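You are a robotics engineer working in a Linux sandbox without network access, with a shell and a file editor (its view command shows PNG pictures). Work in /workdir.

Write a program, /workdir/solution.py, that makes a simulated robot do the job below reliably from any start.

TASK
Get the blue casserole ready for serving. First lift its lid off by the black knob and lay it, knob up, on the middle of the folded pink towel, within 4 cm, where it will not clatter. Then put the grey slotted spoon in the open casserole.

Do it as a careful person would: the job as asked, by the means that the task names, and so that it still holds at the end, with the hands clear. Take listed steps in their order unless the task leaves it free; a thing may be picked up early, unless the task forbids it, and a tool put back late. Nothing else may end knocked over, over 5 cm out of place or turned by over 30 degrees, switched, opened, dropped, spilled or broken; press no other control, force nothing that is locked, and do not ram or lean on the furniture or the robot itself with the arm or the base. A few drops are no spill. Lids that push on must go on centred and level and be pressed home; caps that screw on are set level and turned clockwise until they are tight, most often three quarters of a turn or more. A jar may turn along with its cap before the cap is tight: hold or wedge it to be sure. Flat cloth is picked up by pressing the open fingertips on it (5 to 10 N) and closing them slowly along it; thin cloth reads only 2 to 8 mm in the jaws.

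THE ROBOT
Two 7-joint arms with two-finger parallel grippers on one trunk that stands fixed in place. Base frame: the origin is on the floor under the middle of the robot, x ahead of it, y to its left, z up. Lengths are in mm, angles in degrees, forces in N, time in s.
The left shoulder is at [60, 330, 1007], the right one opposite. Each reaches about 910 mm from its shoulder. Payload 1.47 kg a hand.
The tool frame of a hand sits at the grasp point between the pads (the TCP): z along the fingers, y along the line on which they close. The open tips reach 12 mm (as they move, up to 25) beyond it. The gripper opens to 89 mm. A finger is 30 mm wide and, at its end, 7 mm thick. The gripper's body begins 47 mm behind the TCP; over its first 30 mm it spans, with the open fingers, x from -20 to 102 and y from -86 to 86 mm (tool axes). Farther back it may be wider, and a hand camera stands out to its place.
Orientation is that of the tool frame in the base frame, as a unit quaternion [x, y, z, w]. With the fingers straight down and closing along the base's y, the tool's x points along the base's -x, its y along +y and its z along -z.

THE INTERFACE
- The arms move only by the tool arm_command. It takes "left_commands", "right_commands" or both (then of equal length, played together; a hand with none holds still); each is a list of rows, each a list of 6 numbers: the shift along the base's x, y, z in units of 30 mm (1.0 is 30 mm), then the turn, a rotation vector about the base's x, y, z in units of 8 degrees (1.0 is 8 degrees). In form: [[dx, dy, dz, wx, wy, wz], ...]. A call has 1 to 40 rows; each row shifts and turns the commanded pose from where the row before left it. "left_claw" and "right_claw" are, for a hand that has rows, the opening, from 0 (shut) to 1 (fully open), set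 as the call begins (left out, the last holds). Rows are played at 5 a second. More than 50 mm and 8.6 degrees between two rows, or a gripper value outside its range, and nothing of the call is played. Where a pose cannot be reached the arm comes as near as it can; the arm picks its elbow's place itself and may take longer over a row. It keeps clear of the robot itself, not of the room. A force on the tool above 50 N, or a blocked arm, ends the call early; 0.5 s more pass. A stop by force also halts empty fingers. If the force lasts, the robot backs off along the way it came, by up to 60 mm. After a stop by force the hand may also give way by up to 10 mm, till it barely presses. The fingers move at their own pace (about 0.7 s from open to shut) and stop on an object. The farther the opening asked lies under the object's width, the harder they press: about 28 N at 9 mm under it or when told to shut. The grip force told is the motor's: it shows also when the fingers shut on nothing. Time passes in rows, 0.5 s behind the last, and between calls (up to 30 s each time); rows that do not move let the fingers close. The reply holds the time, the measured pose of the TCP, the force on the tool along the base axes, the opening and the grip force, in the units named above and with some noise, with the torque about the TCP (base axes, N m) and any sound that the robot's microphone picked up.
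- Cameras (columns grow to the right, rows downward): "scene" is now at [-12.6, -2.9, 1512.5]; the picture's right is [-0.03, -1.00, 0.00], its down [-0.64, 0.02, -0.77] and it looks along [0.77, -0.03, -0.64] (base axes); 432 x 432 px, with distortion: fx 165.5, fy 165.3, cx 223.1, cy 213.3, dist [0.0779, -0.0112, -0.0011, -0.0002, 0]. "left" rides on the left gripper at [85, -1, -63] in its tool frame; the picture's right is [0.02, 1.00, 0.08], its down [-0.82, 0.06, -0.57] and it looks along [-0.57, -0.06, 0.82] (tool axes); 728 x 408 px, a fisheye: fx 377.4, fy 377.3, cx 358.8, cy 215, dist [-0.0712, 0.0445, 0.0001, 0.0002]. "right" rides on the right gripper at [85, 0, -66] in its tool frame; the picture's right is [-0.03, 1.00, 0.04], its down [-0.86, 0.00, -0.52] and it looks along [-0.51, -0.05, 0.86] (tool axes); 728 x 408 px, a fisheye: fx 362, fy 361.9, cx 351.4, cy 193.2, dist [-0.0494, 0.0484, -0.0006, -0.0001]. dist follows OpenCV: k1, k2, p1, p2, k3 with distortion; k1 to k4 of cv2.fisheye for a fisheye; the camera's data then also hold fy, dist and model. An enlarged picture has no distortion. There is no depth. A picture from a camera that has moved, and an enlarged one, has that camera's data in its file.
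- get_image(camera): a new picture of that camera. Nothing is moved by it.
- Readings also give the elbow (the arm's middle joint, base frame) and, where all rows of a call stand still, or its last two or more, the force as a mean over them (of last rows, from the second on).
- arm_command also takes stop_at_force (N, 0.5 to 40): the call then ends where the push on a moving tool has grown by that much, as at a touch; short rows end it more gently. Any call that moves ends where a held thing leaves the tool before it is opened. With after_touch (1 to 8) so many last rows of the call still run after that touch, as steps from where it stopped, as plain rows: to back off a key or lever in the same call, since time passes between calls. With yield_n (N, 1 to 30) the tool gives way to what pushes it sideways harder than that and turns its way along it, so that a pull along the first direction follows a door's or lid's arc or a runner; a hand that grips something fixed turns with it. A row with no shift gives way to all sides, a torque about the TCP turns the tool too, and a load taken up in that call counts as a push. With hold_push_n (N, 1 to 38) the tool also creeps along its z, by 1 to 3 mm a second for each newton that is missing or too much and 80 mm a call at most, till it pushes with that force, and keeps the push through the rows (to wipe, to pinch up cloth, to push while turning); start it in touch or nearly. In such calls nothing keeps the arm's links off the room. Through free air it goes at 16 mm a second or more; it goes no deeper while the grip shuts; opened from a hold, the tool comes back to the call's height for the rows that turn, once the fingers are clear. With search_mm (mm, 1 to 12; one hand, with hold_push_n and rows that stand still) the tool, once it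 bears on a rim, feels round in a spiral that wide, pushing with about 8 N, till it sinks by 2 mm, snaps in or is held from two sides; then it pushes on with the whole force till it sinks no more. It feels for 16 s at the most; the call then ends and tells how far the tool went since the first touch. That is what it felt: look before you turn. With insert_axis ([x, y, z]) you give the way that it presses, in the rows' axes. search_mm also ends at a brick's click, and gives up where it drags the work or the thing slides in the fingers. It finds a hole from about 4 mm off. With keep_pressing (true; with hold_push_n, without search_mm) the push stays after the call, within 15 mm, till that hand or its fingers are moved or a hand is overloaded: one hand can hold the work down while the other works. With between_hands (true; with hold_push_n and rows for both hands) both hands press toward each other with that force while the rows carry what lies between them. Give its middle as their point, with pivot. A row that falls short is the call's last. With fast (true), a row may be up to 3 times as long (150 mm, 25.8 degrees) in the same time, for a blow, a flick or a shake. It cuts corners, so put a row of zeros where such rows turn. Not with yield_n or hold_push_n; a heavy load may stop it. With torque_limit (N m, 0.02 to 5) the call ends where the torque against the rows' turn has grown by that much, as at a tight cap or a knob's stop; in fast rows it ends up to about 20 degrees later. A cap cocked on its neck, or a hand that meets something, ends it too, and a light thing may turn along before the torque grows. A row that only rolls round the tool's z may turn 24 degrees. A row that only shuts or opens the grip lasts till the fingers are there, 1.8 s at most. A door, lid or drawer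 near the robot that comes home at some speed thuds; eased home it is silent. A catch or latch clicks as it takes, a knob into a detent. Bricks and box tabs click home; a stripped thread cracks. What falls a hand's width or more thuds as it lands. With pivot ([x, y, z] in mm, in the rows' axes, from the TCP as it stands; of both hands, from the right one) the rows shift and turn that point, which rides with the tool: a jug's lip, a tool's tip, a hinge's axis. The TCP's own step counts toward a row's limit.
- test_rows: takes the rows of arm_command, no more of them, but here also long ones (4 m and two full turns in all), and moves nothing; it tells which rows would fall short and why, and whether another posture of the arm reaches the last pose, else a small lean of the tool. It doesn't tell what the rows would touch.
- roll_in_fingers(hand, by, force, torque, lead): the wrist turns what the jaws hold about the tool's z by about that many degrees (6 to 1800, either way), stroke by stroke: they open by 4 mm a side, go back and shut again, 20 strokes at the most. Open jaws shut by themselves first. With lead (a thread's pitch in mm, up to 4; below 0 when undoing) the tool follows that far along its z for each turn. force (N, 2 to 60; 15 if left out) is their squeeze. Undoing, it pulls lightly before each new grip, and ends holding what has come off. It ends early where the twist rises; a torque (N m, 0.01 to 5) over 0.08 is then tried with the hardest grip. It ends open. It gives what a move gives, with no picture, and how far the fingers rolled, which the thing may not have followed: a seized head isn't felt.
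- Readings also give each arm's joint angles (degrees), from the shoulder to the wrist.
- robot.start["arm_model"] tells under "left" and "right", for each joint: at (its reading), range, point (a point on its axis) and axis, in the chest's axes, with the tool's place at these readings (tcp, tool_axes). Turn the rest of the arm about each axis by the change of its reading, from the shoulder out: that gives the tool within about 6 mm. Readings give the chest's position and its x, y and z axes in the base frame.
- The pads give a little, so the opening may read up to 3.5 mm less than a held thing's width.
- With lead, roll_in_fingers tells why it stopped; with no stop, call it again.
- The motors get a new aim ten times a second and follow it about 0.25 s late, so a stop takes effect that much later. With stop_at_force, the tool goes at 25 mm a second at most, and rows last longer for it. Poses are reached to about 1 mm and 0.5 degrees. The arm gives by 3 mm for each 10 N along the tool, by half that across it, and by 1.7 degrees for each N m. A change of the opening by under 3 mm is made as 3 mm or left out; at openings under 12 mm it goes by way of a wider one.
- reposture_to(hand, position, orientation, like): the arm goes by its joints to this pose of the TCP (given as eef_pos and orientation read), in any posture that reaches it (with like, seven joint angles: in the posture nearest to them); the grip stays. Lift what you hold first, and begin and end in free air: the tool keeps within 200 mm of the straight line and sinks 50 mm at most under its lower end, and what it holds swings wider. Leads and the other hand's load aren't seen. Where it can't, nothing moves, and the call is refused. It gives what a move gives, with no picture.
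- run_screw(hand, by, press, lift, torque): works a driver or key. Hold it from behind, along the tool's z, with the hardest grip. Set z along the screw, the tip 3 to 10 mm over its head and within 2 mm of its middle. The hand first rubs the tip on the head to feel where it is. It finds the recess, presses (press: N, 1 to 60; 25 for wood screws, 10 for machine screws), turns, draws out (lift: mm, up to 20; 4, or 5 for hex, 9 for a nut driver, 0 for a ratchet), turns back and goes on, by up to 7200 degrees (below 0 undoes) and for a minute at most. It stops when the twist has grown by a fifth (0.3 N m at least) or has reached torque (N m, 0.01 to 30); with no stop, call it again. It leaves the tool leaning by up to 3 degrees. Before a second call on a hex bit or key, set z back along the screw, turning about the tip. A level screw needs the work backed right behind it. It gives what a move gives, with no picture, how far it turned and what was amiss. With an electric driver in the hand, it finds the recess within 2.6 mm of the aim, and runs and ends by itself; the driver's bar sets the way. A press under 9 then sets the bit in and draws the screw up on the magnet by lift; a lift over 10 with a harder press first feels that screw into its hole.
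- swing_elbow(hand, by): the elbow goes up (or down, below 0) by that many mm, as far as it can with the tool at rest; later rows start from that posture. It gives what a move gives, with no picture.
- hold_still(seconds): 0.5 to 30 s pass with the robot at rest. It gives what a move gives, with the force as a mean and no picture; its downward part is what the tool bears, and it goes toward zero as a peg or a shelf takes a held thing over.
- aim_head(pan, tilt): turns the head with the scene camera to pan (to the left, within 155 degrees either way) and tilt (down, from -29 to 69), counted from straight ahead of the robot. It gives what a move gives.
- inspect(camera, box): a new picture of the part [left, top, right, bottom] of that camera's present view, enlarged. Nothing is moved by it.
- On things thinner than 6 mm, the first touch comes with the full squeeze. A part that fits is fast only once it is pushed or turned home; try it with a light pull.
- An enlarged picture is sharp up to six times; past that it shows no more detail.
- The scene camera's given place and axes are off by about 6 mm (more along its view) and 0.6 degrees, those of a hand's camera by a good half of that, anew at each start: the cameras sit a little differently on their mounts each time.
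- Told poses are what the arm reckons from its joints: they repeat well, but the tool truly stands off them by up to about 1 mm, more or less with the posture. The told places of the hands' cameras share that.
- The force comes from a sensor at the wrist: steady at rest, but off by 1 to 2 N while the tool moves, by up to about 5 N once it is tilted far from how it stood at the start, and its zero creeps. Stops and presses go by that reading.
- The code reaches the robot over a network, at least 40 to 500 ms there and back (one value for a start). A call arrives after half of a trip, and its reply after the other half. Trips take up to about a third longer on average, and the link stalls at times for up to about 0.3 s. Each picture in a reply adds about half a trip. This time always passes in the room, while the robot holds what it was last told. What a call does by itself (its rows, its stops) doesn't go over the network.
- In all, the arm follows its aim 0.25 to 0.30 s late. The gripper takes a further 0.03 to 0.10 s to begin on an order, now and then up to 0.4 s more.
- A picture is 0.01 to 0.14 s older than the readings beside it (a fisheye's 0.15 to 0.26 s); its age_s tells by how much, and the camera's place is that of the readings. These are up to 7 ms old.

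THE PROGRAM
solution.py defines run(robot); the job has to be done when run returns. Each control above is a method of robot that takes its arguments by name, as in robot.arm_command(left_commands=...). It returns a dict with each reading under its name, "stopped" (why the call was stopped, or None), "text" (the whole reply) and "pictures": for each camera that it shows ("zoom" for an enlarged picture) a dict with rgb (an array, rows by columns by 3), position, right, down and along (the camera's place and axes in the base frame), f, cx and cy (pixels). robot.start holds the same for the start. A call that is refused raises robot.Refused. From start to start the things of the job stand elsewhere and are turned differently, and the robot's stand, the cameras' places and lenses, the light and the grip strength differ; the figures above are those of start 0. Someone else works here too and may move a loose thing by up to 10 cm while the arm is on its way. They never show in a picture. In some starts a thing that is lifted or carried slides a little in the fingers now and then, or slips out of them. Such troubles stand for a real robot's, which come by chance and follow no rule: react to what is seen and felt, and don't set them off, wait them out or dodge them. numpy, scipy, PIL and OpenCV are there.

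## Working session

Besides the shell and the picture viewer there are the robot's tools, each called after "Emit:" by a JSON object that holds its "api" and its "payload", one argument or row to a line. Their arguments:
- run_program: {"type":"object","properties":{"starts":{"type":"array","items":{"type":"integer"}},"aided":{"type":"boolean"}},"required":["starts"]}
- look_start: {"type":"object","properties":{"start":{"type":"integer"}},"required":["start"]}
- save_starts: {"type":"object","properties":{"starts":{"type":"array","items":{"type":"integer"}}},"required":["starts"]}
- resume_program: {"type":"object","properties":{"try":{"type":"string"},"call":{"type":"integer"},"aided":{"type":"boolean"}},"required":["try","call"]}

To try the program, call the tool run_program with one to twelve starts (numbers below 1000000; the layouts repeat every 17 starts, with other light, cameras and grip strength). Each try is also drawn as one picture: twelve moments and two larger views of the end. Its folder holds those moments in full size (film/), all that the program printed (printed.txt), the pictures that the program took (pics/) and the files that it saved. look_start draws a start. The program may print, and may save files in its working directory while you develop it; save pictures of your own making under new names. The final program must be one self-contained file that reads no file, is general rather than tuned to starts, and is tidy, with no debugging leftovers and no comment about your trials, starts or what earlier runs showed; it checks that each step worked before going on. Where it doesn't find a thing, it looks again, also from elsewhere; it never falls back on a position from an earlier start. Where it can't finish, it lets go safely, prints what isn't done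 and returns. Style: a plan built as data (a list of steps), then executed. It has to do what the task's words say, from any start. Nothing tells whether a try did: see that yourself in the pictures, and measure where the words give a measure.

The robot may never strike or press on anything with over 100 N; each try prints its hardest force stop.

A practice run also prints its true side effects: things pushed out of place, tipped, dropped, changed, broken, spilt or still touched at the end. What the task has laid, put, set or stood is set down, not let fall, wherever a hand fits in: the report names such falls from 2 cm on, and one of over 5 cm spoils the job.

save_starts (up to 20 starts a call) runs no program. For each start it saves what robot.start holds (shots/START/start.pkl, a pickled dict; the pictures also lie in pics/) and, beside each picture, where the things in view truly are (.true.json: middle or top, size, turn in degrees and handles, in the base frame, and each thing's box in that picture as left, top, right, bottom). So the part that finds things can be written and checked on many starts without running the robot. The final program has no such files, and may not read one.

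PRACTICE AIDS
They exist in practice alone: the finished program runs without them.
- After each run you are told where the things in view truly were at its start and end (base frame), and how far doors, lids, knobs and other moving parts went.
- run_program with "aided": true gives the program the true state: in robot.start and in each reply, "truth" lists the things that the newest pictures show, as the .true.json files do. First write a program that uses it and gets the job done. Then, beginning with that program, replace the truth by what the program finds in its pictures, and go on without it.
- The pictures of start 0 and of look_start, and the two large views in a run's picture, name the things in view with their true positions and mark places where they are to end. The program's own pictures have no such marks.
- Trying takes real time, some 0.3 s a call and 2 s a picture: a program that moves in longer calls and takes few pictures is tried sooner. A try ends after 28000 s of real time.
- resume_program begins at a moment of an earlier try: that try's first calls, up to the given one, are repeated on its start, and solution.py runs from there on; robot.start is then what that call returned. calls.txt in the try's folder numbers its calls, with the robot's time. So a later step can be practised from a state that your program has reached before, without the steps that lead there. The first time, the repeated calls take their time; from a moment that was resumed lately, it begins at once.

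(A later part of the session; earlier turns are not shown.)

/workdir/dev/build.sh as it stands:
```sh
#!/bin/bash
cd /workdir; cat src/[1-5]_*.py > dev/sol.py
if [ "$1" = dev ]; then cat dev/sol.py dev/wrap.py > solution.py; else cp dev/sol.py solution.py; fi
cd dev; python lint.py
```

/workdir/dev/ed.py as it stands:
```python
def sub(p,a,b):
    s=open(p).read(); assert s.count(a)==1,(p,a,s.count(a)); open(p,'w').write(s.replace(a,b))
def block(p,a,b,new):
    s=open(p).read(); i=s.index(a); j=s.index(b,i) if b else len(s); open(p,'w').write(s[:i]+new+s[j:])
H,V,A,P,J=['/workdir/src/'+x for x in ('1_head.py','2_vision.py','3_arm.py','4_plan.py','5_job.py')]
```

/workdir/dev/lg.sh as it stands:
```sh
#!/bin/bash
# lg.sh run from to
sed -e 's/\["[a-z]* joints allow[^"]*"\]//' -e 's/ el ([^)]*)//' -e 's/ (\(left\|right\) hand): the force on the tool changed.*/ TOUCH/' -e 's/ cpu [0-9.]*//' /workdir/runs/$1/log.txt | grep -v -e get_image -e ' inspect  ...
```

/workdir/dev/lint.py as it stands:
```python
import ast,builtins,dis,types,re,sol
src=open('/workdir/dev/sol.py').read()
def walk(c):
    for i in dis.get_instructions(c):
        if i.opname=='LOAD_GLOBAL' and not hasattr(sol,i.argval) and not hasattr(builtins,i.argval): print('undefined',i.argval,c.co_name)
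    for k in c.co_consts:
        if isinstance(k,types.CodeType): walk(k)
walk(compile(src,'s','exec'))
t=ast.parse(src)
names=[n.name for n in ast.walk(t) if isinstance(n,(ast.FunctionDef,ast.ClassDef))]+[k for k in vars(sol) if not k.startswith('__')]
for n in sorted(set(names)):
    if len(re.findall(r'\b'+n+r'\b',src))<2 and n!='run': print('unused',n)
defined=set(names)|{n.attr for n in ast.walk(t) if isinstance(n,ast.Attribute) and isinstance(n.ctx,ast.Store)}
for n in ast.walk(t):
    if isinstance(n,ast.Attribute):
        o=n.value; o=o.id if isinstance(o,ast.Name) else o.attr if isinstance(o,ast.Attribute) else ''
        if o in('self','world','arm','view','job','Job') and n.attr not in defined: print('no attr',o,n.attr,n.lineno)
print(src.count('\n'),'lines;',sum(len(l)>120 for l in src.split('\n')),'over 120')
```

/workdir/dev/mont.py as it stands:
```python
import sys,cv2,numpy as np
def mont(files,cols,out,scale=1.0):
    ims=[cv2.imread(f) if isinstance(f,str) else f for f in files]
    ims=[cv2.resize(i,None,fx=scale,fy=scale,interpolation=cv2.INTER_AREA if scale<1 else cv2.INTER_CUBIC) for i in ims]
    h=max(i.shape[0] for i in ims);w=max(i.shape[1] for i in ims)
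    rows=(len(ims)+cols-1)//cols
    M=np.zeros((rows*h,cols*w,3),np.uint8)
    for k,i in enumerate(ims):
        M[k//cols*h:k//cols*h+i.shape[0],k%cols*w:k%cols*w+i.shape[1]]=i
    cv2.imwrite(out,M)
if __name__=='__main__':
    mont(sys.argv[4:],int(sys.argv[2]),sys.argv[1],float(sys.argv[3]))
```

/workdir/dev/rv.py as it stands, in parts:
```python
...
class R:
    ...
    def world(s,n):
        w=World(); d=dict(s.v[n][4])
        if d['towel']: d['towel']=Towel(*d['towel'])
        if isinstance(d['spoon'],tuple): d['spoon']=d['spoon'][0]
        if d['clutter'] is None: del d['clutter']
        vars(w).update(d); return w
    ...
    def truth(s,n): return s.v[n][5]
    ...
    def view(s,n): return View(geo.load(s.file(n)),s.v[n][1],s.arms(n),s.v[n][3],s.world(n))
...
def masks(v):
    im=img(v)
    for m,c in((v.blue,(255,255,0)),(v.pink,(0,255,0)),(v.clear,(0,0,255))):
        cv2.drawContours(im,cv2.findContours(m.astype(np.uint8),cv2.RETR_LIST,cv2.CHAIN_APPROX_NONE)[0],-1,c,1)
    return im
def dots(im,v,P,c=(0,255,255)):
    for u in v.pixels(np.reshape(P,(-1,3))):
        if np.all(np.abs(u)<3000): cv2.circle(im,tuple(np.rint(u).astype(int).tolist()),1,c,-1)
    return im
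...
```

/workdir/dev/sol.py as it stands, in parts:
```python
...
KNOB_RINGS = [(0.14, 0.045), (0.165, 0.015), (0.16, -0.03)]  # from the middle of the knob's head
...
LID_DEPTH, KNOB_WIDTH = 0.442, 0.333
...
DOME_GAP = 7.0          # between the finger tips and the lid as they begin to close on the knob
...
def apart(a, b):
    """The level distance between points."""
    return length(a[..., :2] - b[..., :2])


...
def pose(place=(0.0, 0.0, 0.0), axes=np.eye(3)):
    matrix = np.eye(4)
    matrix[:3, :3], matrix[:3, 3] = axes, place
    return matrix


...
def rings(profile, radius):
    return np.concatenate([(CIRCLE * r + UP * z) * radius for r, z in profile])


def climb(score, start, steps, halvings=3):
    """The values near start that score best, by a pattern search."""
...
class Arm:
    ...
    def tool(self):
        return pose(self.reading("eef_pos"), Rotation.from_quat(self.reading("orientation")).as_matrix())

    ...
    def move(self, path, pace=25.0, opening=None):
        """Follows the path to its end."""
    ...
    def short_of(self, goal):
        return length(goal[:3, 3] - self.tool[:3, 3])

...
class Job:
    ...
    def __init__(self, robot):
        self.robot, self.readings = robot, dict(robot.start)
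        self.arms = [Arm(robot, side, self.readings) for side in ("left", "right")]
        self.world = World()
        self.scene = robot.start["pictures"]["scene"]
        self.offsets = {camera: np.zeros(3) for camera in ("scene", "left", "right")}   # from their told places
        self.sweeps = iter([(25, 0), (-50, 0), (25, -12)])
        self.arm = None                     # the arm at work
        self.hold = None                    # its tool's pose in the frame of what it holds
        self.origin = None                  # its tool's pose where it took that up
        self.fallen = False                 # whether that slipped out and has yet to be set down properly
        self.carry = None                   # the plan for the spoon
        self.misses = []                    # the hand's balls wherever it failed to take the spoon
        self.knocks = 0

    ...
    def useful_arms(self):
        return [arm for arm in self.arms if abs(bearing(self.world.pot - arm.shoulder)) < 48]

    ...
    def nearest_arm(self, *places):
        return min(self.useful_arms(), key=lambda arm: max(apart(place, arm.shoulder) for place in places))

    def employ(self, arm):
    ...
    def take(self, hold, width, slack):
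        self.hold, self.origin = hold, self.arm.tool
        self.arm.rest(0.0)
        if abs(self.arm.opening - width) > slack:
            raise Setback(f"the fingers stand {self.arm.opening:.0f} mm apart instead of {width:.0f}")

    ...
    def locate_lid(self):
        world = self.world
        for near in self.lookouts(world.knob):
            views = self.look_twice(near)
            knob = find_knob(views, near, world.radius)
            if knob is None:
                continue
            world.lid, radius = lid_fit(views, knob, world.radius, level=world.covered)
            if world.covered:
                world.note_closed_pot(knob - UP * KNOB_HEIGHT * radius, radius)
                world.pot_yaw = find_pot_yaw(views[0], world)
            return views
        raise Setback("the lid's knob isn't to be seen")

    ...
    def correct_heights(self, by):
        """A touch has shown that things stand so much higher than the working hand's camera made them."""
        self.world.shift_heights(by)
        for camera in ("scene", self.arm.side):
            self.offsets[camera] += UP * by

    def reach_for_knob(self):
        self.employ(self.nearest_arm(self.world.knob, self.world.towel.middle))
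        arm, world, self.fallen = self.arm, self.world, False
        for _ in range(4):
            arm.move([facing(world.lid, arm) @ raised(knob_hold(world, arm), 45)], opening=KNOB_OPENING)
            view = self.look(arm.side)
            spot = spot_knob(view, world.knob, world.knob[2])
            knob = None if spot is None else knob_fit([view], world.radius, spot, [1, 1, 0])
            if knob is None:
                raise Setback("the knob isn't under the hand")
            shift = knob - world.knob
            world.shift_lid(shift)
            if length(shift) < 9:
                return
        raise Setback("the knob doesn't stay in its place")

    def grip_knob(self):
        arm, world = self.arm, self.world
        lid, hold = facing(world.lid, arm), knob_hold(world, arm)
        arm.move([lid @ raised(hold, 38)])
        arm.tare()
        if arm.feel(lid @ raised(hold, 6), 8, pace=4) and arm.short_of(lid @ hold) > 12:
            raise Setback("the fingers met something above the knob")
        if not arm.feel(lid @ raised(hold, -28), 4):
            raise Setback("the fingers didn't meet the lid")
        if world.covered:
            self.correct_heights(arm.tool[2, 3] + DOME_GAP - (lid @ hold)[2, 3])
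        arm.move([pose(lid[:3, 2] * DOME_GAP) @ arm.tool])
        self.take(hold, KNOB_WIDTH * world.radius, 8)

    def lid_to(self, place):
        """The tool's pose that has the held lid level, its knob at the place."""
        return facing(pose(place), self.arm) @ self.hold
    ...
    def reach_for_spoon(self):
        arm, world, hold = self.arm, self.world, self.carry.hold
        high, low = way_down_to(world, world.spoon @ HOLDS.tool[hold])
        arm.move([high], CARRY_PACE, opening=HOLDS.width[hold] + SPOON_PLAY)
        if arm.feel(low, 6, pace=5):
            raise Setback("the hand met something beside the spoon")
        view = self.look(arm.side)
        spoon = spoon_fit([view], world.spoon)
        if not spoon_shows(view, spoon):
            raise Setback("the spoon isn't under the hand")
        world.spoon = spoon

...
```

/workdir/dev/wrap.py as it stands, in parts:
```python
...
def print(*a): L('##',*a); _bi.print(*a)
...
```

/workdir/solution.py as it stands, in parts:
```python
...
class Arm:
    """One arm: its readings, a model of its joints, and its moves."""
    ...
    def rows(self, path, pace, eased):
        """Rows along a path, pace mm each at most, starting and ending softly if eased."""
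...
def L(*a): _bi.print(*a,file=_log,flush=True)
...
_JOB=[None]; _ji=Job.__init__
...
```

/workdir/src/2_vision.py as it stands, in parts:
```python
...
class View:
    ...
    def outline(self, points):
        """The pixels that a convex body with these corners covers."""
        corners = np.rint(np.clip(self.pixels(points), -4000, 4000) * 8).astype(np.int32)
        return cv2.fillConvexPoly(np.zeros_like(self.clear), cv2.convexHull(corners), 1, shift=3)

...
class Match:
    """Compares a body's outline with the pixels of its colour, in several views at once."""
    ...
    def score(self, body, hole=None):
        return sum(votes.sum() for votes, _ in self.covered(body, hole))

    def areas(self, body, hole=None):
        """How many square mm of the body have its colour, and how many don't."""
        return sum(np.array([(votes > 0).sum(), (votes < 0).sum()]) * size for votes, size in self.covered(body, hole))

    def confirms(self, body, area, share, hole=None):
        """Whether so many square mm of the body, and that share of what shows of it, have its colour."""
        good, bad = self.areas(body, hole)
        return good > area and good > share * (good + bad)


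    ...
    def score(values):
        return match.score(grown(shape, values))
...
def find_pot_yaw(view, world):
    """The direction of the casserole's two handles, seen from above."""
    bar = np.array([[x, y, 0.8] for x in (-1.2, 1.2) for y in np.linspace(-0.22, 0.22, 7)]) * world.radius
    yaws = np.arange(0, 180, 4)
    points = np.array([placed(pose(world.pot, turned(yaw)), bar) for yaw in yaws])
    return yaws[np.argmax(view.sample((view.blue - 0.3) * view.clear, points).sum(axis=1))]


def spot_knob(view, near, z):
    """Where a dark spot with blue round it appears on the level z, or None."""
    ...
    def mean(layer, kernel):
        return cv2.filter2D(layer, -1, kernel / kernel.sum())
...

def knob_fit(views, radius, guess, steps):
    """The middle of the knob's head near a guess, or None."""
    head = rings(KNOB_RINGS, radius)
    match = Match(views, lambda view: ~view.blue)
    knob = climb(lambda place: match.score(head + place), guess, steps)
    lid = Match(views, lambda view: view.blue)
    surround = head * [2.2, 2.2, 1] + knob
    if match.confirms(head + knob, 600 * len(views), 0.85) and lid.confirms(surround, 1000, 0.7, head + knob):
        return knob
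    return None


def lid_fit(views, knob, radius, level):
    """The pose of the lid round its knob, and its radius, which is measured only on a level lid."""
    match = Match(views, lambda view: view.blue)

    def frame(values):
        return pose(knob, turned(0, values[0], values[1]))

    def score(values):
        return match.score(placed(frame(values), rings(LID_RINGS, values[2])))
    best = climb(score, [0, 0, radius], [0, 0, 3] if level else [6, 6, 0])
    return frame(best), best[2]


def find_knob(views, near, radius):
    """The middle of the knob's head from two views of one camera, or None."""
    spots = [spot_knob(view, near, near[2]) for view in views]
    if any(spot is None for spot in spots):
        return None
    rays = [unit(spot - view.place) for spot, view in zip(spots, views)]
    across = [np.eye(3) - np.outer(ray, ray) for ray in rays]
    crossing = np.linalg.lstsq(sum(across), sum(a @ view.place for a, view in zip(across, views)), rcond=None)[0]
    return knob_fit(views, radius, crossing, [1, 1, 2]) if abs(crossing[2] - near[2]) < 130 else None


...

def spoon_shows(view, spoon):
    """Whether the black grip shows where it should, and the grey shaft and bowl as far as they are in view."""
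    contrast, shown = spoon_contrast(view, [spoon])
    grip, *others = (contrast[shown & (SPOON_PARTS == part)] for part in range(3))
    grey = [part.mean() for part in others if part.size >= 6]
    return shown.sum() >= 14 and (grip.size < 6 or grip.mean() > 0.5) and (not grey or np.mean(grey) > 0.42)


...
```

View /workdir/m1.png

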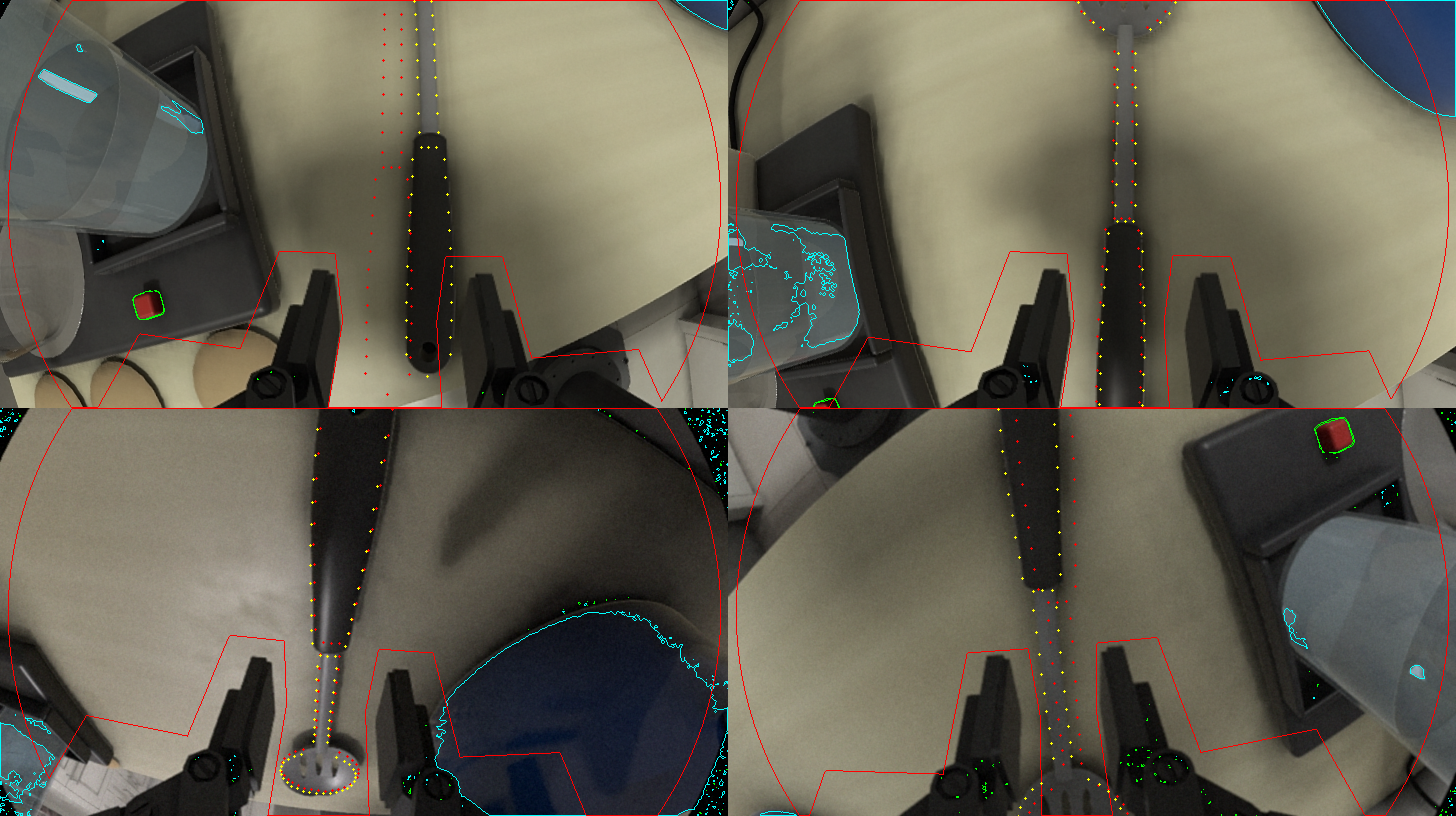

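```bash
cd /workdir/dev && cat > t14.py <<'EOF'
from rv import *
r=R('015_start172'); ims=[]
for k in (16,19,21,28):
    v=r.view(k); w=v.world; t=np.ravel(r.truth(k)['casserole lid']['handles'])
    im=masks(v); dots(im,v,rings(KNOB_RINGS,120)+t,(0,0,255))
    spot=spot_knob(v,t,t[2]); head=rings(KNOB_RINGS,w.radius)
    m=Match([v],lambda v:~v.blue); kn=climb(lambda p:m.score(head+p),spot,[1,1,0])
    print(k,t,spot,kn,m.areas(head+kn),Match([v],lambda v:v.blue).areas(head*[2.2,2.2,1]+kn,head+kn))
    dots(im,v,head+kn); ims.append(im)
cv2.imwrite('/workdir/m1.png',np.vstack([np.hstack(ims[i:i+2]) for i in range(0,len(ims)-1,2)]))
EOF
python t14.py; cd ..; dev/lg.sh 015_start172 45 75 | cut -c1-200
```

```text
16 [ 784.   65. 1018.] [ 790.   65. 1018.] [ 789.5   65.1 1018. ] [1107.4  175.6] [4262.7   15.7]
19 [ 784.   65. 1018.] [ 790.   65. 1018.] [ 789.5   65.  1018. ] [1086.9  193.9] [4743.7    0. ]
21 [ 784.   65. 1018.] [ 790.   68. 1018.] [ 791.   67. 1018.] [1046.6  231.5] [4723.3    0. ]
28 [ 784.   65. 1018.] [ 790.   71. 1018.] [ 786.    67.5 1018. ] [1252.8   63.8] [2925.    0.]
    29 t49.7 r n4  (778.2,65.7,1048.1) q (28,43,1,64,-0,26,0) F (0.7,0.0,0.7) T (-0.10,0.05,0.03) w 64.0  
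    30 t51.0 r n3  (778.3,65.6,1048.2) q (28,43,1,64,-0,26,0) F (0.7,0.2,0.8) T (-0.12,0.06,0.02) w 64.0  
    31 t53.3 r n8 8 (779.6,65.4,1024.3) q (29,44,0,67,-1,21,1) F (0.3,-0.4,6.3) T (-0.30,-0.06,-0.03) w 64.4  
    32 t55.0 r n28 4 (779.8,65.3,1024.4) q (29,44,-0,68,-1,21,1) F (0.4,0.3,2.7) T (-0.20,0.04,-0.02) w 64.0 stopped in row 5 TOUCH
    33 t56.1 r n2  (779.8,66.2,1030.7) q (29,44,0,66,-1,24,1) F (0.8,0.7,0.8) T (-0.17,0.08,-0.04) w 64.0  
    34 t58.2 r n5  (779.7,64.7,1030.7) q (28,43,0,66,-1,24,1) F (2.5,-1.2,1.1) T (-0.22,0.07,0.17) w 39.8  
  < grip_knob 
      EST  pot (786,69,860) R123.8 y92 knob (786,69,1020) sl0 towel (664,-240,916) y90 (230,166) off (-6,-12,21) (0,0,0) (0,0,21)
      TRUE pot (784,65) 863.0 R 120.0 y 92.0 knob (782,67,1018) sl 0 towel (659,-240,889) y 90.0 spoon (690,267,871) 172.0 0 [863.0, 885.0]
>> lift_lid
    35 t61.1 r n7  (779.3,65.9,1062.0) q (29,43,0,61,-1,29,1) F (0.8,0.6,-10.5) T (-0.15,0.07,-0.03) w 39.8  
    36 t62.4 r n3  (779.3,65.8,1061.8) q (29,43,0,61,-1,29,1) F (0.5,0.7,-10.3) T (-0.18,0.07,-0.06) w 39.8  
    37 t63.5 r n2  (779.9,66.1,1062.0) q (28,43,1,62,-1,28,1) F (0.5,0.7,-10.3) T (-0.19,0.08,-0.05) w 39.8  
  < lift_lid 
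      EST  pot (786,69,860) R123.8 y92 knob (787,70,1051) sl0 towel (664,-240,916) y90 (230,166) off (-6,-12,21) (0,0,0) (0,0,21)
      TRUE pot (784,65) 863.0 R 120.0 y 92.0 knob (783,68,1049) sl 1 towel (659,-240,889) y 90.0 spoon (690,267,871) 172.0 0 [863.0, 885.0]
>> carry_lid
      . find_open_pot None 
      . find_towel None 
    39 t69.9 r n22  (655.9,-241.7,1062.3) q (17,-2,-9,126,0,9,-0) F (0.4,0.4,-10.2) T (-0.12,0.11,-0.06) w 39.8  
      . find_open_pot (798.5,67.1,860.2) 
      . find_towel towel (664,-244,916) y90 (230,166) 
  < carry_lid 
      EST  pot (786,69,860) R123.8 y92 knob (663,-241,1051) sl0 towel (664,-240,916) y90 (230,166) off (-6,-12,21) (0,0,0) (0,0,21)
      TRUE pot (784,65) 863.0 R 120.0 y 92.0 knob (659,-241,1050) sl 1 towel (659,-240,889) y 90.0 spoon (690,267,871) 172.0 0 [863.0, 885.0]
>> lay_lid
    41 t74.1 r n14 6 (657.5,-241.5,996.1) q (17,4,-8,131,5,-2,-4) F (0.7,0.4,-10.0) T (-0.15,0.13,-0.07) w 39.8  
    42 t76.8 r n17 5 (657.2,-241.8,983.4) q (15,6,-5,131,8,-4,-7) F (1.8,0.8,-5.8) T (-0.26,0.21,-0.05) w 39.8 stopped in row 10 TOUCH
    43 t78.1 r n3  (657.1,-241.8,983.4) q (15,6,-5,131,8,-4,-7) F (1.5,0.1,-6.3) T (-0.17,0.00,-0.01) w 39.8  
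    44 t79.2 r n2  (657.1,-241.8,983.4) q (15,6,-5,131,8,-4,-7) F (-1.8,0.8,-1.8) T (-0.20,0.21,-0.02) w 39.8  
    45 t80.5 r n3  (657.0,-241.8,983.4) q (14,6,-5,131,8,-4,-7) F (0.1,0.9,-0.1) T (-0.43,0.10,-0.16) w 39.8  
```

View /workdir/m1.png

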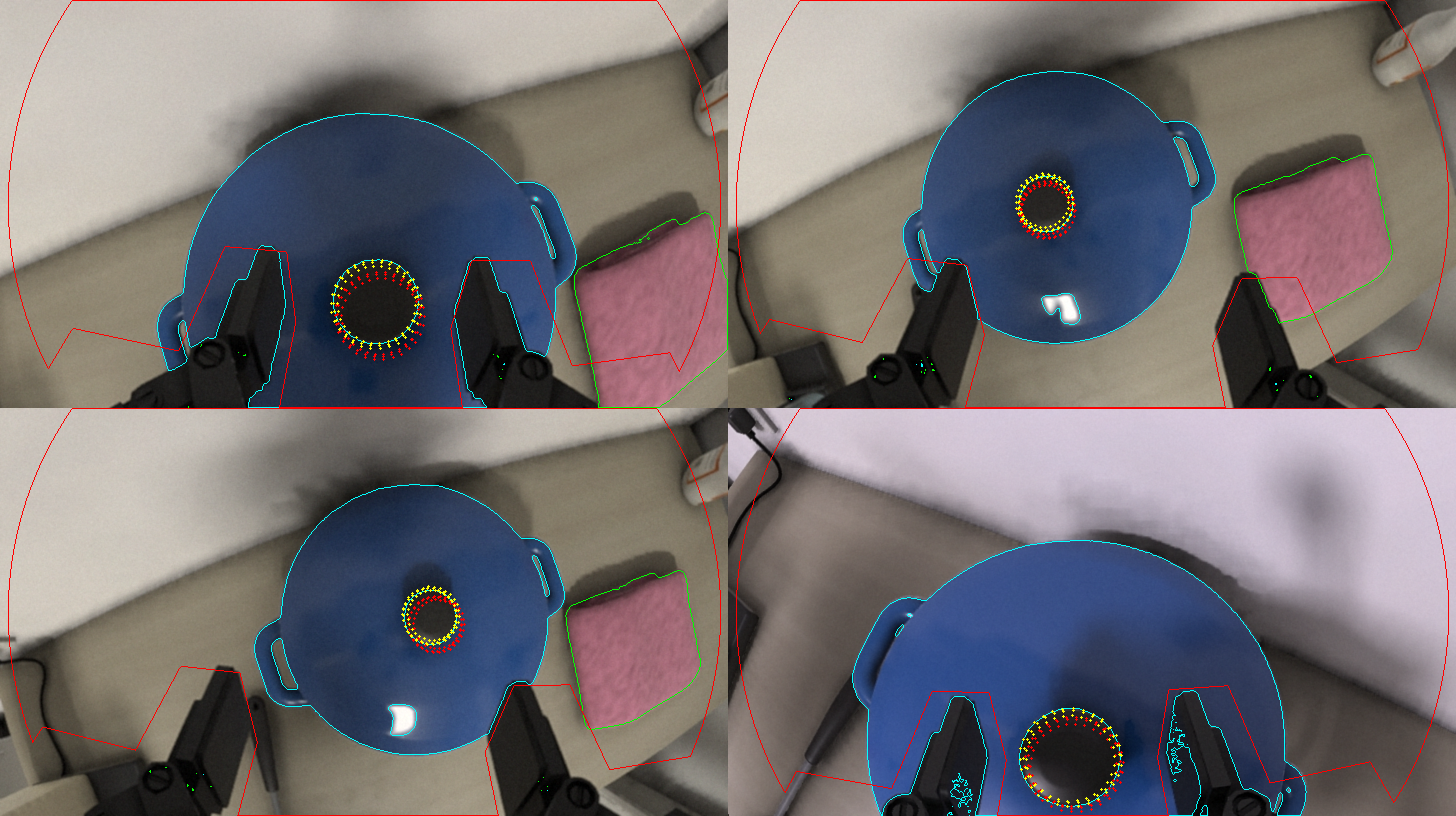

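```bash
cd /workdir/dev && cat > t15.py <<'EOF'
from rv import *
import re
old=sol.knob_fit
def knob_fit2(views, radius, guess, steps, share=0.55, free=0.04):
    head = rings(KNOB_RINGS, radius)
    def black(view):
        blueness = view.tones[..., 2] - view.tones[..., 0]
        return blueness < share * np.median(blueness[view.outline(head * [2.2, 2.2, 1] + guess) > 0])
    match = Match(views, black)
    *knob,s = climb(lambda v: match.score(head*v[3] + v[:3]), [*guess,1], [*steps,free])
    knob=np.array(knob)
    g,b=match.areas(head*s+knob); sol.INFO='s%.2f sh%.2f'%(s*radius/RT,g/(g+b))
    return knob
E={}
for run in sys.argv[1:]:
    r=R(run); log=open(r.dir+'/log.txt').read()
    for a,b in re.findall(r' +(\d+) get_image.*\n.*\n +(\d+) get_image.*\n +\. knob_fit',log):
        a,b=int(a),int(b); vs=[r.view(a),r.view(b)]; w=vs[0].world; T=r.truth(b)['casserole lid']; t=np.ravel(T['handles']); RT=T['size'][0]/2
        out=[]
        for n,f in (('old',old),('new',knob_fit2),('fix',lambda *a:knob_fit2(*a,free=0)),('.45',lambda *a:knob_fit2(*a,share=.45))):
            sol.knob_fit=f; sol.INFO=''; k=find_knob(vs,w.knob,w.radius)
            out.append('%s %s'%(None if k is None else k-t,sol.INFO))
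            if k is not None: E.setdefault((n,w.covered),[]).append(k-t)
        if w.covered: print(run,a,r.v[a][1][0],*out)
for k,e in E.items(): print(k,len(e),np.mean(e,0),np.std(e,0),np.abs(e).max(0))
EOF
python t15.py $(cd ../runs; ls -d 015_* 012_* 008_* 009_*)
```

```text
008_start0 7 r [4.3 1.3 0.4]  [4.1 1.4 3.7] s0.98 sh0.99 [4.  1.4 3.9] s0.98 sh0.99 [4.1 1.3 0.9] s0.99 sh0.98
008_start1 7 r [-2.6 -2.9  0.6]  [-2.4 -2.9  0.4] s0.99 sh0.99 [-2.4 -2.9  8.1] s0.93 sh0.99 [-2.5 -2.9  1.1] s0.97 sh0.99
008_start14 6 l [ 4.9  1.2 -5.7]  [ 4.9  1.3 -3.7] s1.01 sh0.99 [ 4.7  1.4 -0.9] s0.99 sh0.99 [ 4.9  1.2 -3.7] s1.00 sh0.98
008_start2 7 l [-2.4 -0.7 -0.1]  [-2.3 -1.  -3.1] s1.01 sh0.99 [-2.6 -0.7  3.4] s0.94 sh1.00 [-2.1 -1.  -2.1] s0.99 sh0.99
008_start3 7 r [ 1.4  0.5 -4.9]  [ 1.9  0.5 -4.1] s1.00 sh0.97 [1.5 0.3 0.6] s0.95 sh0.99 [ 1.4  0.5 -5.6] s0.98 sh0.99
008_start5 7 r [1.4 3.2 5.2]  [1.4 3.2 0.7] s1.01 sh0.99 [1.8 3.2 9.7] s0.91 sh0.99 [1.4 3.2 1. ] s0.99 sh0.99
008_start6 7 r [1.2 0.3 9.6]  [1.5 0.3 9.3] s0.99 sh0.99 [ 1.3  0.3 13.8] s0.95 sh1.00 [ 1.2  0.3 10.8] s0.97 sh0.99
008_start8 7 r [-0.2  2.6  4. ]  [0.  2.7 3.8] s1.01 sh0.98 [-0.3  2.5  8.5] s0.96 sh1.00 [0.  2.6 4.5] s0.99 sh0.98Traceback (most recent call last):
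  File "/workdir/dev/t15.py", line 16, in <module>
    r=R(run); log=open(r.dir+'/log.txt').read()
  File "/workdir/dev/rv.py", line 10, in __init__
    s.start,vs=pickle.load(open(s.dir+'/views.pkl','rb')); s.v={v[0]:v for v in vs}
                           ~~~~^^^^^^^^^^^^^^^^^^^^^^^^^
FileNotFoundError: [Errno 2] No such file or directory: '/workdir/runs/009_start20/views.pkl'
```

```bash
cd /workdir/dev && python t15.py $(cd ../runs; ls -d 015_* 012_* 008_*) | grep -v ^008 | cut -c1-150
```

```text
012_start12 7 r [-3.3  4.  -2.7]  [-3.3  4.1 -0.7] s1.00 sh0.98 [-3.2  4.2 -0.2] s0.98 sh0.99 [-3.   4.4 -0.2] s0.98 sh0.98
012_start14 6 l [ 4.9  0.7 -4.8]  [ 4.9  1.2 -2.8] s1.01 sh0.98 [ 4.9  1.3 -1.5] s0.99 sh0.99 [ 4.9  1.2 -3.3] s0.99 sh0.99
012_start16 6 l [-3.6 -2.6  0.5]  [-3.5 -2.5  2. ] s1.00 sh0.99 [-3.4 -2.1  3.7] s0.97 sh1.00 [-3.6 -2.6  0.2] s0.99 sh0.99
012_start5 7 r [1.1 3.3 5.5]  [1.4 3.2 1.7] s1.00 sh0.99 [ 1.1  3.3 10. ] s0.91 sh1.00 [1.1 3.4 1. ] s0.98 sh0.99
012_start7 7 r [-2.1  3.2 -7.5]  [-1.9  3.2 -5.2] s1.00 sh0.98 [-1.9  3.  -3.2] s0.98 sh0.99 [-1.9  3.  -4.7] s0.98 sh0.98
012_start8 7 r [-0.1  2.7  4. ]  [0.  2.8 4.5] s1.00 sh0.99 [-0.3  2.5  8.3] s0.96 sh1.00 [-0.2  2.6  4.8] s0.98 sh0.99
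015_start170 7 r [-3.8  1.2  6.1]  [-4.   1.6  7.9] s0.99 sh0.98 [-4.1  1.5  8.4] s0.98 sh0.99 [-4.   1.2  7.4] s0.98 sh0.98
015_start171 7 r [-3.2 -1.4 -1.6]  [-3.2 -1.5 -2.9] s1.00 sh0.98 [-2.9 -1.5  5.6] s0.93 sh0.99 [-3.2 -1.4 -1.4] s0.97 sh0.99
015_start172 7 r [1.9 3.7 2.9]  [2.4 3.7 2.7] s0.99 sh0.99 [1.4 3.2 7.2] s0.95 sh0.99 [2.1 3.7 2.2] s0.99 sh0.98
015_start172 19 l [  5.9   0.6 -18.4]  [  5.9   0.6 -13.4] s1.01 sh0.98 [  5.9   0.6 -13.4] s1.01 sh0.98 [  5.8   0.5 -14.4] s1.00 sh0.99
015_start173 7 r [-1.2  5.6  0.5]  [-1.2  5.2  2.5] s0.98 sh0.98 [-0.9  5.1  5. ] s0.96 sh0.99 [-0.9  5.1  3.5] s0.96 sh0.98
015_start174 7 r [-4.7  3.8 -3.2]  [-4.4  3.8 -4.4] s1.01 sh0.99 [-3.9  3.4  1.6] s0.95 sh0.99 [-4.7  3.7 -4.9] s0.99 sh0.99
015_start176 7 r [ 0.9 -0.7 -6.5]  [ 1.  -1.  -7.3] s1.00 sh0.99 [ 1.  -0.8 -1.5] s0.95 sh1.00 [ 1.2 -1.  -6.8] s0.98 sh0.99
015_start179 7 r [-3.2 -0.2  0.7]  [-3.  -0.2 -2.3] s0.99 sh0.99 [-2.8 -0.5  5.2] s0.92 sh0.99 [-3.  -0.2 -2. ] s0.98 sh0.99
015_start180 7 r [-0.4  3.2  4.4]  [-0.   3.   6.9] s0.99 sh0.98 [-0.1  3.   8.9] s0.96 sh0.99 [-0.   3.   4.2] s0.98 sh0.98
015_start181 7 r [-0.5 -2.4  6.7]  [-0.7 -2.8  8.5] s0.98 sh0.99 [-1.  -2.9 11.5] s0.93 sh1.00 [ 0.  -2.4  4. ] s0.98 sh0.99
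015_start183 7 r [ 7.2 -0.2  5.9]  [ 7.5 -0.2  3.6] s0.99 sh0.98 [ 7.2 -0.2 10.4] s0.93 sh0.99 [7.7 0.1 4.4] s0.98 sh0.98
015_start185 7 r [-1.  -0.3  0.4]  [-0.9 -0.1 -3.1] s1.00 sh0.99 [-0.7 -0.1  2.9] s0.94 sh0.99 [-0.9 -0.1 -3.6] s0.99 sh0.99
015_start186 6 l [ 0.3 -1.3 -0.5]  [ 0.3 -1.3  0.5] s1.01 sh0.99 [ 0.3 -1.4  4. ] s0.98 sh0.99 [ 0.3 -1.2  1.5] s1.00 sh0.98
('old', True) 27 [0.1 1.  0.1] [3.1 2.2 5.7] [ 7.2  5.6 18.4]
('new', True) 27 [0.2 1.  0.2] [3.1 2.2 5.1] [ 7.5  5.2 13.4]
('fix', True) 27 [0.2 1.  4.4] [3.  2.2 5.6] [ 7.2  5.1 13.8]
('.45', True) 27 [ 0.2  1.  -0. ] [3.1 2.2 5. ] [ 7.7  5.1 14.4]
('old', False) 55 [-0.3  1.  -7.8] [3.5 2.3 3.1] [ 7.5  6.1 12. ]
('new', False) 55 [ 0.   0.9 -0.1] [3.5 2.3 3.7] [ 8.   5.6 19.7]
('fix', False) 55 [ 0.   0.8 -0.7] [3.5 2.3 3.4] [ 8.   5.6 18.9]
('.45', False) 55 [-0.2  0.9 -0. ] [3.4 2.3 4. ] [ 8.   5.6 21.9]
```

```bash
cd /workdir/dev && sed -i 's/if w.covered: print/if not w.covered and k is not None and abs((k-t)[2])>5: print/' t15.py && python t15.py $(cd ../runs; ls -d 015_* 012_* 008_*) | cut -c1-150 | head
```

```text
012_start16 238 l [ -5.4  -0.5 -10.7]  [-5.  -0.3 -4.4] s1.01 sh0.98 [-5.  -0.3 -4.4] s1.01 sh0.98 [-4.9 -0.3 -5.2] s1.01 sh0.97
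015_start172 49 r [ 3.6  3.9 10.2]  [ 4.2  3.3 19.7] s1.01 sh0.98 [ 4.2  3.4 18.9] s1.03 sh0.96 [ 4.   3.4 21.9] s0.98 sh0.98
015_start185 38 r [ -1.    0.2 -10.1]  [-0.8  0.5 -4.3] s0.99 sh0.99 [-0.8  0.5 -4.3] s0.99 sh0.99 [-0.9  0.5 -5.1] s0.99 sh0.98
015_start185 81 r [ -1.    0.2 -10.3]  [-0.9  0.1 -5.1] s1.01 sh0.97 [-1.3  0.2 -6.1] s0.99 sh0.99 [-0.9  0.2 -6.1] s0.99 sh0.98
('old', True) 27 [0.1 1.  0.1] [3.1 2.2 5.7] [ 7.2  5.6 18.4]
('new', True) 27 [0.2 1.  0.2] [3.1 2.2 5.1] [ 7.5  5.2 13.4]
('fix', True) 27 [0.2 1.  4.4] [3.  2.2 5.6] [ 7.2  5.1 13.8]
('.45', True) 27 [ 0.2  1.  -0. ] [3.1 2.2 5. ] [ 7.7  5.1 14.4]
('old', False) 55 [-0.3  1.  -7.8] [3.5 2.3 3.1] [ 7.5  6.1 12. ]
('new', False) 55 [ 0.   0.9 -0.1] [3.5 2.3 3.7] [ 8.   5.6 19.7]
```

```bash
cd /workdir && cat > /tmp/e.py <<'EOF'
import sys; sys.path.insert(0,'/workdir/dev')
from ed import *
block(V,'def knob_fit(views','def lid_fit(','''def knob_fit(views, radius, guess):
    """The middle of the knob's head near a guess, or None. One view leaves its height alone."""
    surround = rings(KNOB_RINGS, radius) * [2.2, 2.2, 1] + guess

    def black(view):
        blueness = view.tones[..., 2] - view.tones[..., 0]
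        return blueness < 0.55 * np.median(blueness[view.outline(surround) > 0])

    def head(values):
        return rings(KNOB_RINGS, radius * np.clip(values[3], 0.85, 1.15)) + values[:3]
    match, lid = Match(views, black), Match(views, lambda view: view.blue)
    best = climb(lambda values: match.score(head(values)), [*guess, 1], [1, 1, 2 * (len(views) > 1), 0.04])
    if match.confirms(head(best), 600 * len(views), 0.85) and lid.confirms(surround, 1000, 0.7, head(best)):
        return best[:3]
    return None


''')
sub(V,'knob_fit(views, radius, crossing, [1, 1, 2])','knob_fit(views, radius, crossing)')
sub(J,'knob_fit([view], world.radius, spot, [1, 1, 0])','knob_fit([view], world.radius, spot)')
sub(V,'''def spoon_shows(view, spoon):''','''def spoon_shows(view, spoon, shaded=False):''')
sub(V,'''    return shown.sum() >= 14 and (grip.size < 6 or grip.mean() > 0.5) and (not grey or np.mean(grey) > 0.42)''',
'''    black = grip.size < 6 or grip.mean() > (0.2 if shaded else 0.45)
    return shown.sum() >= 14 and black and (not grey or np.mean(grey) > 0.42)''')
sub(J,'''        if not spoon_shows(view, spoon):
''','''        shift = (spoon - world.spoon)[:3, 3] @ spoon[:3, :2]
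        if not spoon_shows(view, spoon, shaded=True) or np.any(np.abs(shift) > [20, 13]):
''')
sub(J,'''        return min(self.useful_arms(), key=lambda arm: max(apart(place, arm.shoulder) for place in places))
''','''        """The arm for these places; the one at work keeps it unless the other is clearly nearer."""
        return min(self.useful_arms(), key=lambda arm: apart(np.array(places), arm.shoulder).max() - 20 * (arm is self.arm))
''')
sub(J,'''        self.arm = None                     # the arm at work
''','''        self.gauge = None                   # the camera that the heights were measured with
        self.arm = None                     # the arm at work
''')
sub(J,'''                world.pot_yaw = find_pot_yaw(views[0], world)
            return views''','''                world.pot_yaw, self.gauge = find_pot_yaw(views[0], world), self.arm.side
            return views''')
sub(J,'''higher than the working hand's camera made them''','''higher than they were measured''')
sub(J,'''("scene", self.arm.side):''','''("scene", self.gauge):''')
sub(J,'''arm.short_of(lid @ hold) > 12''','''arm.short_of(lid @ hold) > 17''')
sub(J,'''        if world.covered:
            self.correct_heights(arm.tool[2, 3] + DOME_GAP - (lid @ hold)[2, 3])
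        arm.move([pose(lid[:3, 2] * DOME_GAP) @ arm.tool])
        self.take(hold, KNOB_WIDTH * world.radius, 8)
''','''        arm.move([pose(lid[:3, 2] * DOME_GAP) @ arm.tool])
        self.take(hold, KNOB_WIDTH * world.radius, 8)
        if world.covered:
            self.correct_heights((arm.tool - lid @ hold)[2, 3])
''')
EOF
python /tmp/e.py && dev/build.sh dev && cat dev/t11.py; cd dev; python t11.py $(cd ../runs; ls -d 015_*) | cut -c1-200 | head -70
```

```text
1545 lines; 18 over 120
# stereo spoon finder on all recorded pairs, with and without the known pose
from rv import *
import time
def E(sp): return 'None' if sp is None else '%s %s'%(sp[:3,3],Rotation.from_matrix(sp[:3,:3]).as_euler('ZYX',degrees=True)[:2])
for run in sys.argv[1:]:
    r=R(run); ks=list(r.v); last=None
    for a,b in zip(ks,ks[1:]):
        if not(b-a==2 and r.v[a][1]==r.v[b][1]!='scene' and not r.v[a][4]['covered']): continue
        vs=[r.view(a),r.view(b)]
        if not 60<length(vs[0].place-vs[1].place)<100 or vs[0].place[2]<vs[0].world.table+350: continue
        T=r.truth(b).get('slotted spoon'); key=(str(T and T['handles']),tuple(np.rint(vs[0].place/30)))
        if key==last: continue
        last=key
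        near=vs[0].down_to(vs[0].axes[2],vs[0].world.table)
        for v in vs: v.world.spoon=None
        t=time.time(); sp=find_spoon(vs,near)
        print(run,a,'near',near[:2].round(),'TRUE',T and (T['handles'][0],T['yaw'],T['tilt']),'|', 'None' if sp is None else '%s %s %.2f'%(sp[:3,3]-(T['handles'][0] if T else 0),E(sp).split('] ')[1],spoon_scores(vs,[sp])[0]),'%.1fs'%(time.time()-t))
015_start170 38 near [ 678. -366.] TRUE ([711.0, 287.0, 867.0], -164.0, 0) | None 2.0s
015_start170 47 near [623. 204.] TRUE ([711.0, 287.0, 867.0], -164.0, 0) | [-2.3 -5.2  9.6] [-164.2    0.8] 0.85 0.6s
015_start170 67 near [654. -83.] TRUE ([738.0, -68.0, 980.0], 149.0, 29) | [-4.1 -2.9 -3.2] [149.   28.1] 0.84 2.0s
015_start170 72 near [ 676. -360.] TRUE ([738.0, -68.0, 980.0], 149.0, 29) | None 2.0s
015_start171 38 near [ 660. -304.] TRUE ([476.0, 211.0, 862.0], 18.0, 0) | None 1.2s
015_start171 47 near [559. 172.] TRUE ([476.0, 211.0, 862.0], 18.0, 0) | [0.2 0.1 0.1] [18.3 -0.7] 0.80 0.7s
015_start171 67 near [540. -37.] TRUE ([496.0, 26.0, 981.0], 0.0, 29) | [-2.2 -0.2 -2.9] [-0.3 27.1] 0.72 1.8s
015_start171 72 near [ 661. -305.] TRUE ([496.0, 26.0, 981.0], 0.0, 29) | [-2.1  3.3 -4.5] [-1.3 28.6] 0.66 1.2s
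015_start172 49 near [ 712. -287.] TRUE ([690.0, 267.0, 871.0], 172.0, 0) | None 1.8s
015_start172 58 near [625. 250.] TRUE ([690.0, 267.0, 871.0], 172.0, 0) | [  6.9   3.7 -10.5] [171.9   2.2] 0.78 0.6s
015_start172 67 near [626. 247.] TRUE ([690.0, 267.0, 871.0], 172.0, 0) | [ 6.2  3.3 -0.9] [171.9   2.6] 0.77 0.6s
015_start173 38 near [ 691. -330.] TRUE ([643.0, 315.0, 865.0], -19.0, 0) | None 1.5s
015_start173 47 near [755. 239.] TRUE ([643.0, 315.0, 865.0], -19.0, 0) | [0.9 1.  5.2] [-19.3   0. ] 0.83 0.6s
015_start173 67 near [572.  28.] TRUE ([512.0, 104.0, 984.0], -21.0, 28) | [ 2.1 -0.1 -4.8] [-21.3  27.5] 0.73 1.9s
015_start173 71 near [638.   3.] TRUE ([512.0, 104.0, 984.0], -21.0, 28) | [ 1.2  0.6 -5.8] [-21.1  27.1] 0.78 1.5s
015_start173 76 near [ 690. -322.] TRUE ([512.0, 104.0, 984.0], -21.0, 28) | [ 4.6  6.2 -1.4] [-21.3  29.4] 0.64 1.3s
015_start174 38 near [ 689. -272.] TRUE ([504.0, 211.0, 876.0], 2.0, 0) | None 2.3s
015_start174 47 near [555. 159.] TRUE ([504.0, 211.0, 876.0], 2.0, 0) | [ 2.3 -1.3 -7.1] [ 1.6 -0.8] 0.84 0.6s
015_start174 99 near [556. 150.] TRUE ([504.0, 200.0, 876.0], 5.0, 16) | [ 1.5 -0.9 -5.2] [4.3 0. ] 0.86 0.5s
015_start174 108 near [554. 145.] TRUE ([504.0, 200.0, 876.0], 5.0, 16) | [ 1.3 -1.  -1.6] [ 4.4 -0.4] 0.86 0.5s
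015_start174 128 near [600. 263.] TRUE ([537.0, 320.0, 876.0], 7.0, 0) | [ 2.  -1.2  7. ] [6.8 1.1] 0.86 0.6s
015_start174 137 near [600. 261.] TRUE ([561.0, 370.0, 876.0], 6.0, 0) | [ 1.6 -2.2  0.2] [5.4 1.1] 0.87 0.6s
015_start174 153 near [633. 310.] TRUE ([566.0, 344.0, 876.0], 16.0, 0) | [ 1.7 -1.5 -2.1] [15.7  0.7] 0.87 0.6s
015_start174 173 near [598.  -3.] TRUE ([586.0, 67.0, 995.0], -19.0, 29) | [ 0.5 -2.2 -2.1] [-19.1  28.6] 0.80 1.8s
015_start174 178 near [ 689. -271.] TRUE ([586.0, 67.0, 995.0], -19.0, 29) | [-1.9  2.2 -1.4] [-18.7  29.4] 0.77 2.2s
015_start176 38 near [ 723. -312.] TRUE ([656.0, 201.0, 873.0], 6.0, 0) | None 2.3s
015_start176 47 near [724. 157.] TRUE ([656.0, 201.0, 873.0], 6.0, 0) | [ 1.5 -4.   3.9] [6.1 1.1] 0.87 0.6s
015_start176 67 near [668. -52.] TRUE ([637.0, 10.0, 992.0], -18.0, 30) | [-0.2 -4.2 -7.1] [-18.3  27.9] 0.81 1.8s
015_start176 72 near [ 723. -313.] TRUE ([637.0, 10.0, 992.0], -18.0, 30) | [ 1.  -1.1 -0.7] [-17.7  29. ] 0.76 2.3s
015_start179 38 near [ 685. -357.] TRUE ([507.0, 364.0, 860.0], -22.0, 0) | None 2.0s
015_start179 47 near [583. 282.] TRUE ([507.0, 364.0, 860.0], -22.0, 0) | [5.9 1.9 6. ] [-22.7  -1.1] 0.84 0.7s
015_start179 68 near [753. -93.] TRUE ([815.0, -95.0, 978.0], 130.0, 29) | [1.6 2.2 4. ] [129.7  28. ] 0.81 2.0s
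015_start179 73 near [ 681. -356.] TRUE ([815.0, -95.0, 978.0], 130.0, 29) | None 1.8s
015_start180 38 near [ 668. -312.] TRUE ([775.0, 271.0, 872.0], -163.0, 0) | None 2.1s
015_start180 47 near [722. 194.] TRUE ([775.0, 271.0, 872.0], -163.0, 0) | [-1.3 -0.8  3.3] [-162.8    1.9] 0.85 0.6s
015_start180 56 near [717. 195.] TRUE ([700.0, 332.0, 872.0], -163.0, 0) | [ 0.5 -0.4 -2.2] [-162.9    2.2] 0.77 0.6s
015_start180 76 near [685. -22.] TRUE ([745.0, 34.0, 991.0], 180.0, 29) | [-1.3 -0.3 -4. ] [179.6  29.3] 0.83 1.9s
015_start180 81 near [ 666. -310.] TRUE ([745.0, 34.0, 991.0], 180.0, 29) | [-0.8  1.7 -0.9] [177.7  28.6] 0.59 1.7s
015_start181 36 near [ 711. -281.] TRUE ([615.0, 344.0, 859.0], -5.0, 0) | None 1.7s
015_start181 45 near [696. 315.] TRUE ([615.0, 344.0, 859.0], -5.0, 0) | [6.1 4.7 3.2] [-4.6 -0.4] 0.82 0.6s
015_start181 65 near [636. 132.] TRUE ([584.0, 171.0, 978.0], -10.0, 28) | [ 6.1  2.5 -2.4] [-10.3  27.1] 0.74 1.8s
015_start181 70 near [ 713. -283.] TRUE ([584.0, 171.0, 978.0], -10.0, 28) | [ 2.2 -4.3  0.1] [-9.9 29.4] 0.63 1.4s
015_start183 36 near [ 668. -326.] TRUE ([558.0, 358.0, 874.0], -20.0, 0) | None 1.3s
015_start183 45 near [640. 304.] TRUE ([558.0, 358.0, 874.0], -20.0, 0) | [ 2.3 -3.1 -5.5] [-20.7  -1.5] 0.89 0.6s
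015_start183 60 near [648. 280.] TRUE ([589.0, 298.0, 874.0], -19.0, 16) | [ 2.6 -3.5  5.3] [-19.2  -0.7] 0.87 0.6s
015_start183 80 near [691.  -3.] TRUE ([628.0, 46.0, 989.0], -18.0, 33) | [-1.6 -2.4  6. ] [-19.1  27.7] 0.79 2.0s
015_start183 85 near [ 667. -333.] TRUE ([628.0, 46.0, 989.0], -18.0, 33) | [  6.2 -13.5   0.8] [-17.7  29.5] 0.64 2.0s
015_start185 38 near [ 778. -277.] TRUE ([566.0, 267.0, 877.0], 19.0, 0) | None 1.9s
015_start185 47 near [691. 261.] TRUE ([566.0, 267.0, 877.0], 19.0, 0) | [ 3.5 -5.8 -4.7] [18.9 -0.7] 0.86 0.6s
015_start185 56 near [692. 261.] TRUE ([555.0, 167.0, 877.0], 28.0, 0) | [ 3.4 -4.3  1. ] [28.2 -1.5] 0.80 0.5s
015_start185 76 near [692.   4.] TRUE ([593.0, 37.0, 996.0], 10.0, 29) | [-0.2 -6.3 -6.3] [ 9.6 26.8] 0.79 1.6s
015_start185 81 near [ 775. -280.] TRUE ([593.0, 37.0, 996.0], 10.0, 29) | [ 4.4 -2.6  0.9] [ 9.4 29.4] 0.70 1.8s
015_start186 37 near [689. 249.] TRUE ([484.0, 796.0, 874.0], -128.0, 0) | None 1.7s
015_start186 44 near [359. 647.] TRUE ([484.0, 796.0, 874.0], -128.0, 0) | [ 0.6 -2.3 -0.1] [-128.4    1.1] 0.79 0.6s
015_start186 48 near [482. 682.] TRUE ([484.0, 796.0, 874.0], -128.0, 0) | [-0.1 -2.9 -3.6] [-128.7    0. ] 0.84 0.6s
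015_start186 68 near [559. 594.] TRUE ([505.0, 709.0, 993.0], -69.0, 29) | [-0.6 -0.4 -7.5] [-69.1  26.7] 0.78 2.1s
015_start186 72 near [691. 247.] TRUE ([505.0, 709.0, 993.0], -69.0, 29) | None 1.1s
```

```bash
cd /workdir && cat > dev/drop.py <<'EOF'

# ======== fault injection for practice: open the fingers part way through a carry
_DONE=set(); _cmd=Arm.command
def _which():
    import inspect
    return {f.function for f in inspect.stack(0)}
def _dropping(s,rows,opening=None,**o):
    w=_JOB[0].world
    key=min(_FAULTS,key=lambda k:np.hypot(k[0]-_T['casserole']['centre'][0],k[1]-_T['casserole']['centre'][1]))
    for fn,share in zip(('carry_lid','carry_spoon'),_FAULTS[key]):
        if share and fn not in _DONE and len(rows)>8 and fn in _which():
            _DONE.add(fn); L('DROP',fn,share)
            _cmd(s,rows[:max(1,int(round(share*len(rows))))]); _cmd(s,[[0.0]*6]*4,60.0)
            if fn=='carry_lid': _cmd(s,[[0,0,.5,0,0,0]]*3)
            _cmd(s,[[0.0]*6]*5,0.0)
            return 'the held thing left the tool'
    return _cmd(s,rows,opening,**o)
Arm.command=_dropping
EOF
dev/build.sh dev; cat dev/drop.py >> solution.py; echo '_FAULTS={(631,-4):(0.2,0.7),(627,28):(0.35,0.8),(634,54):(0.5,0.9),(762,-32):(0.65,1.0),(734,6):(0.8,0.75),(784,65):(0,0),(710,21):(0,0)}' >> solution.py; python -c "
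import ast;ast.parse(open('/workdir/solution.py').read())"
```

```text
1545 lines; 18 over 120
```

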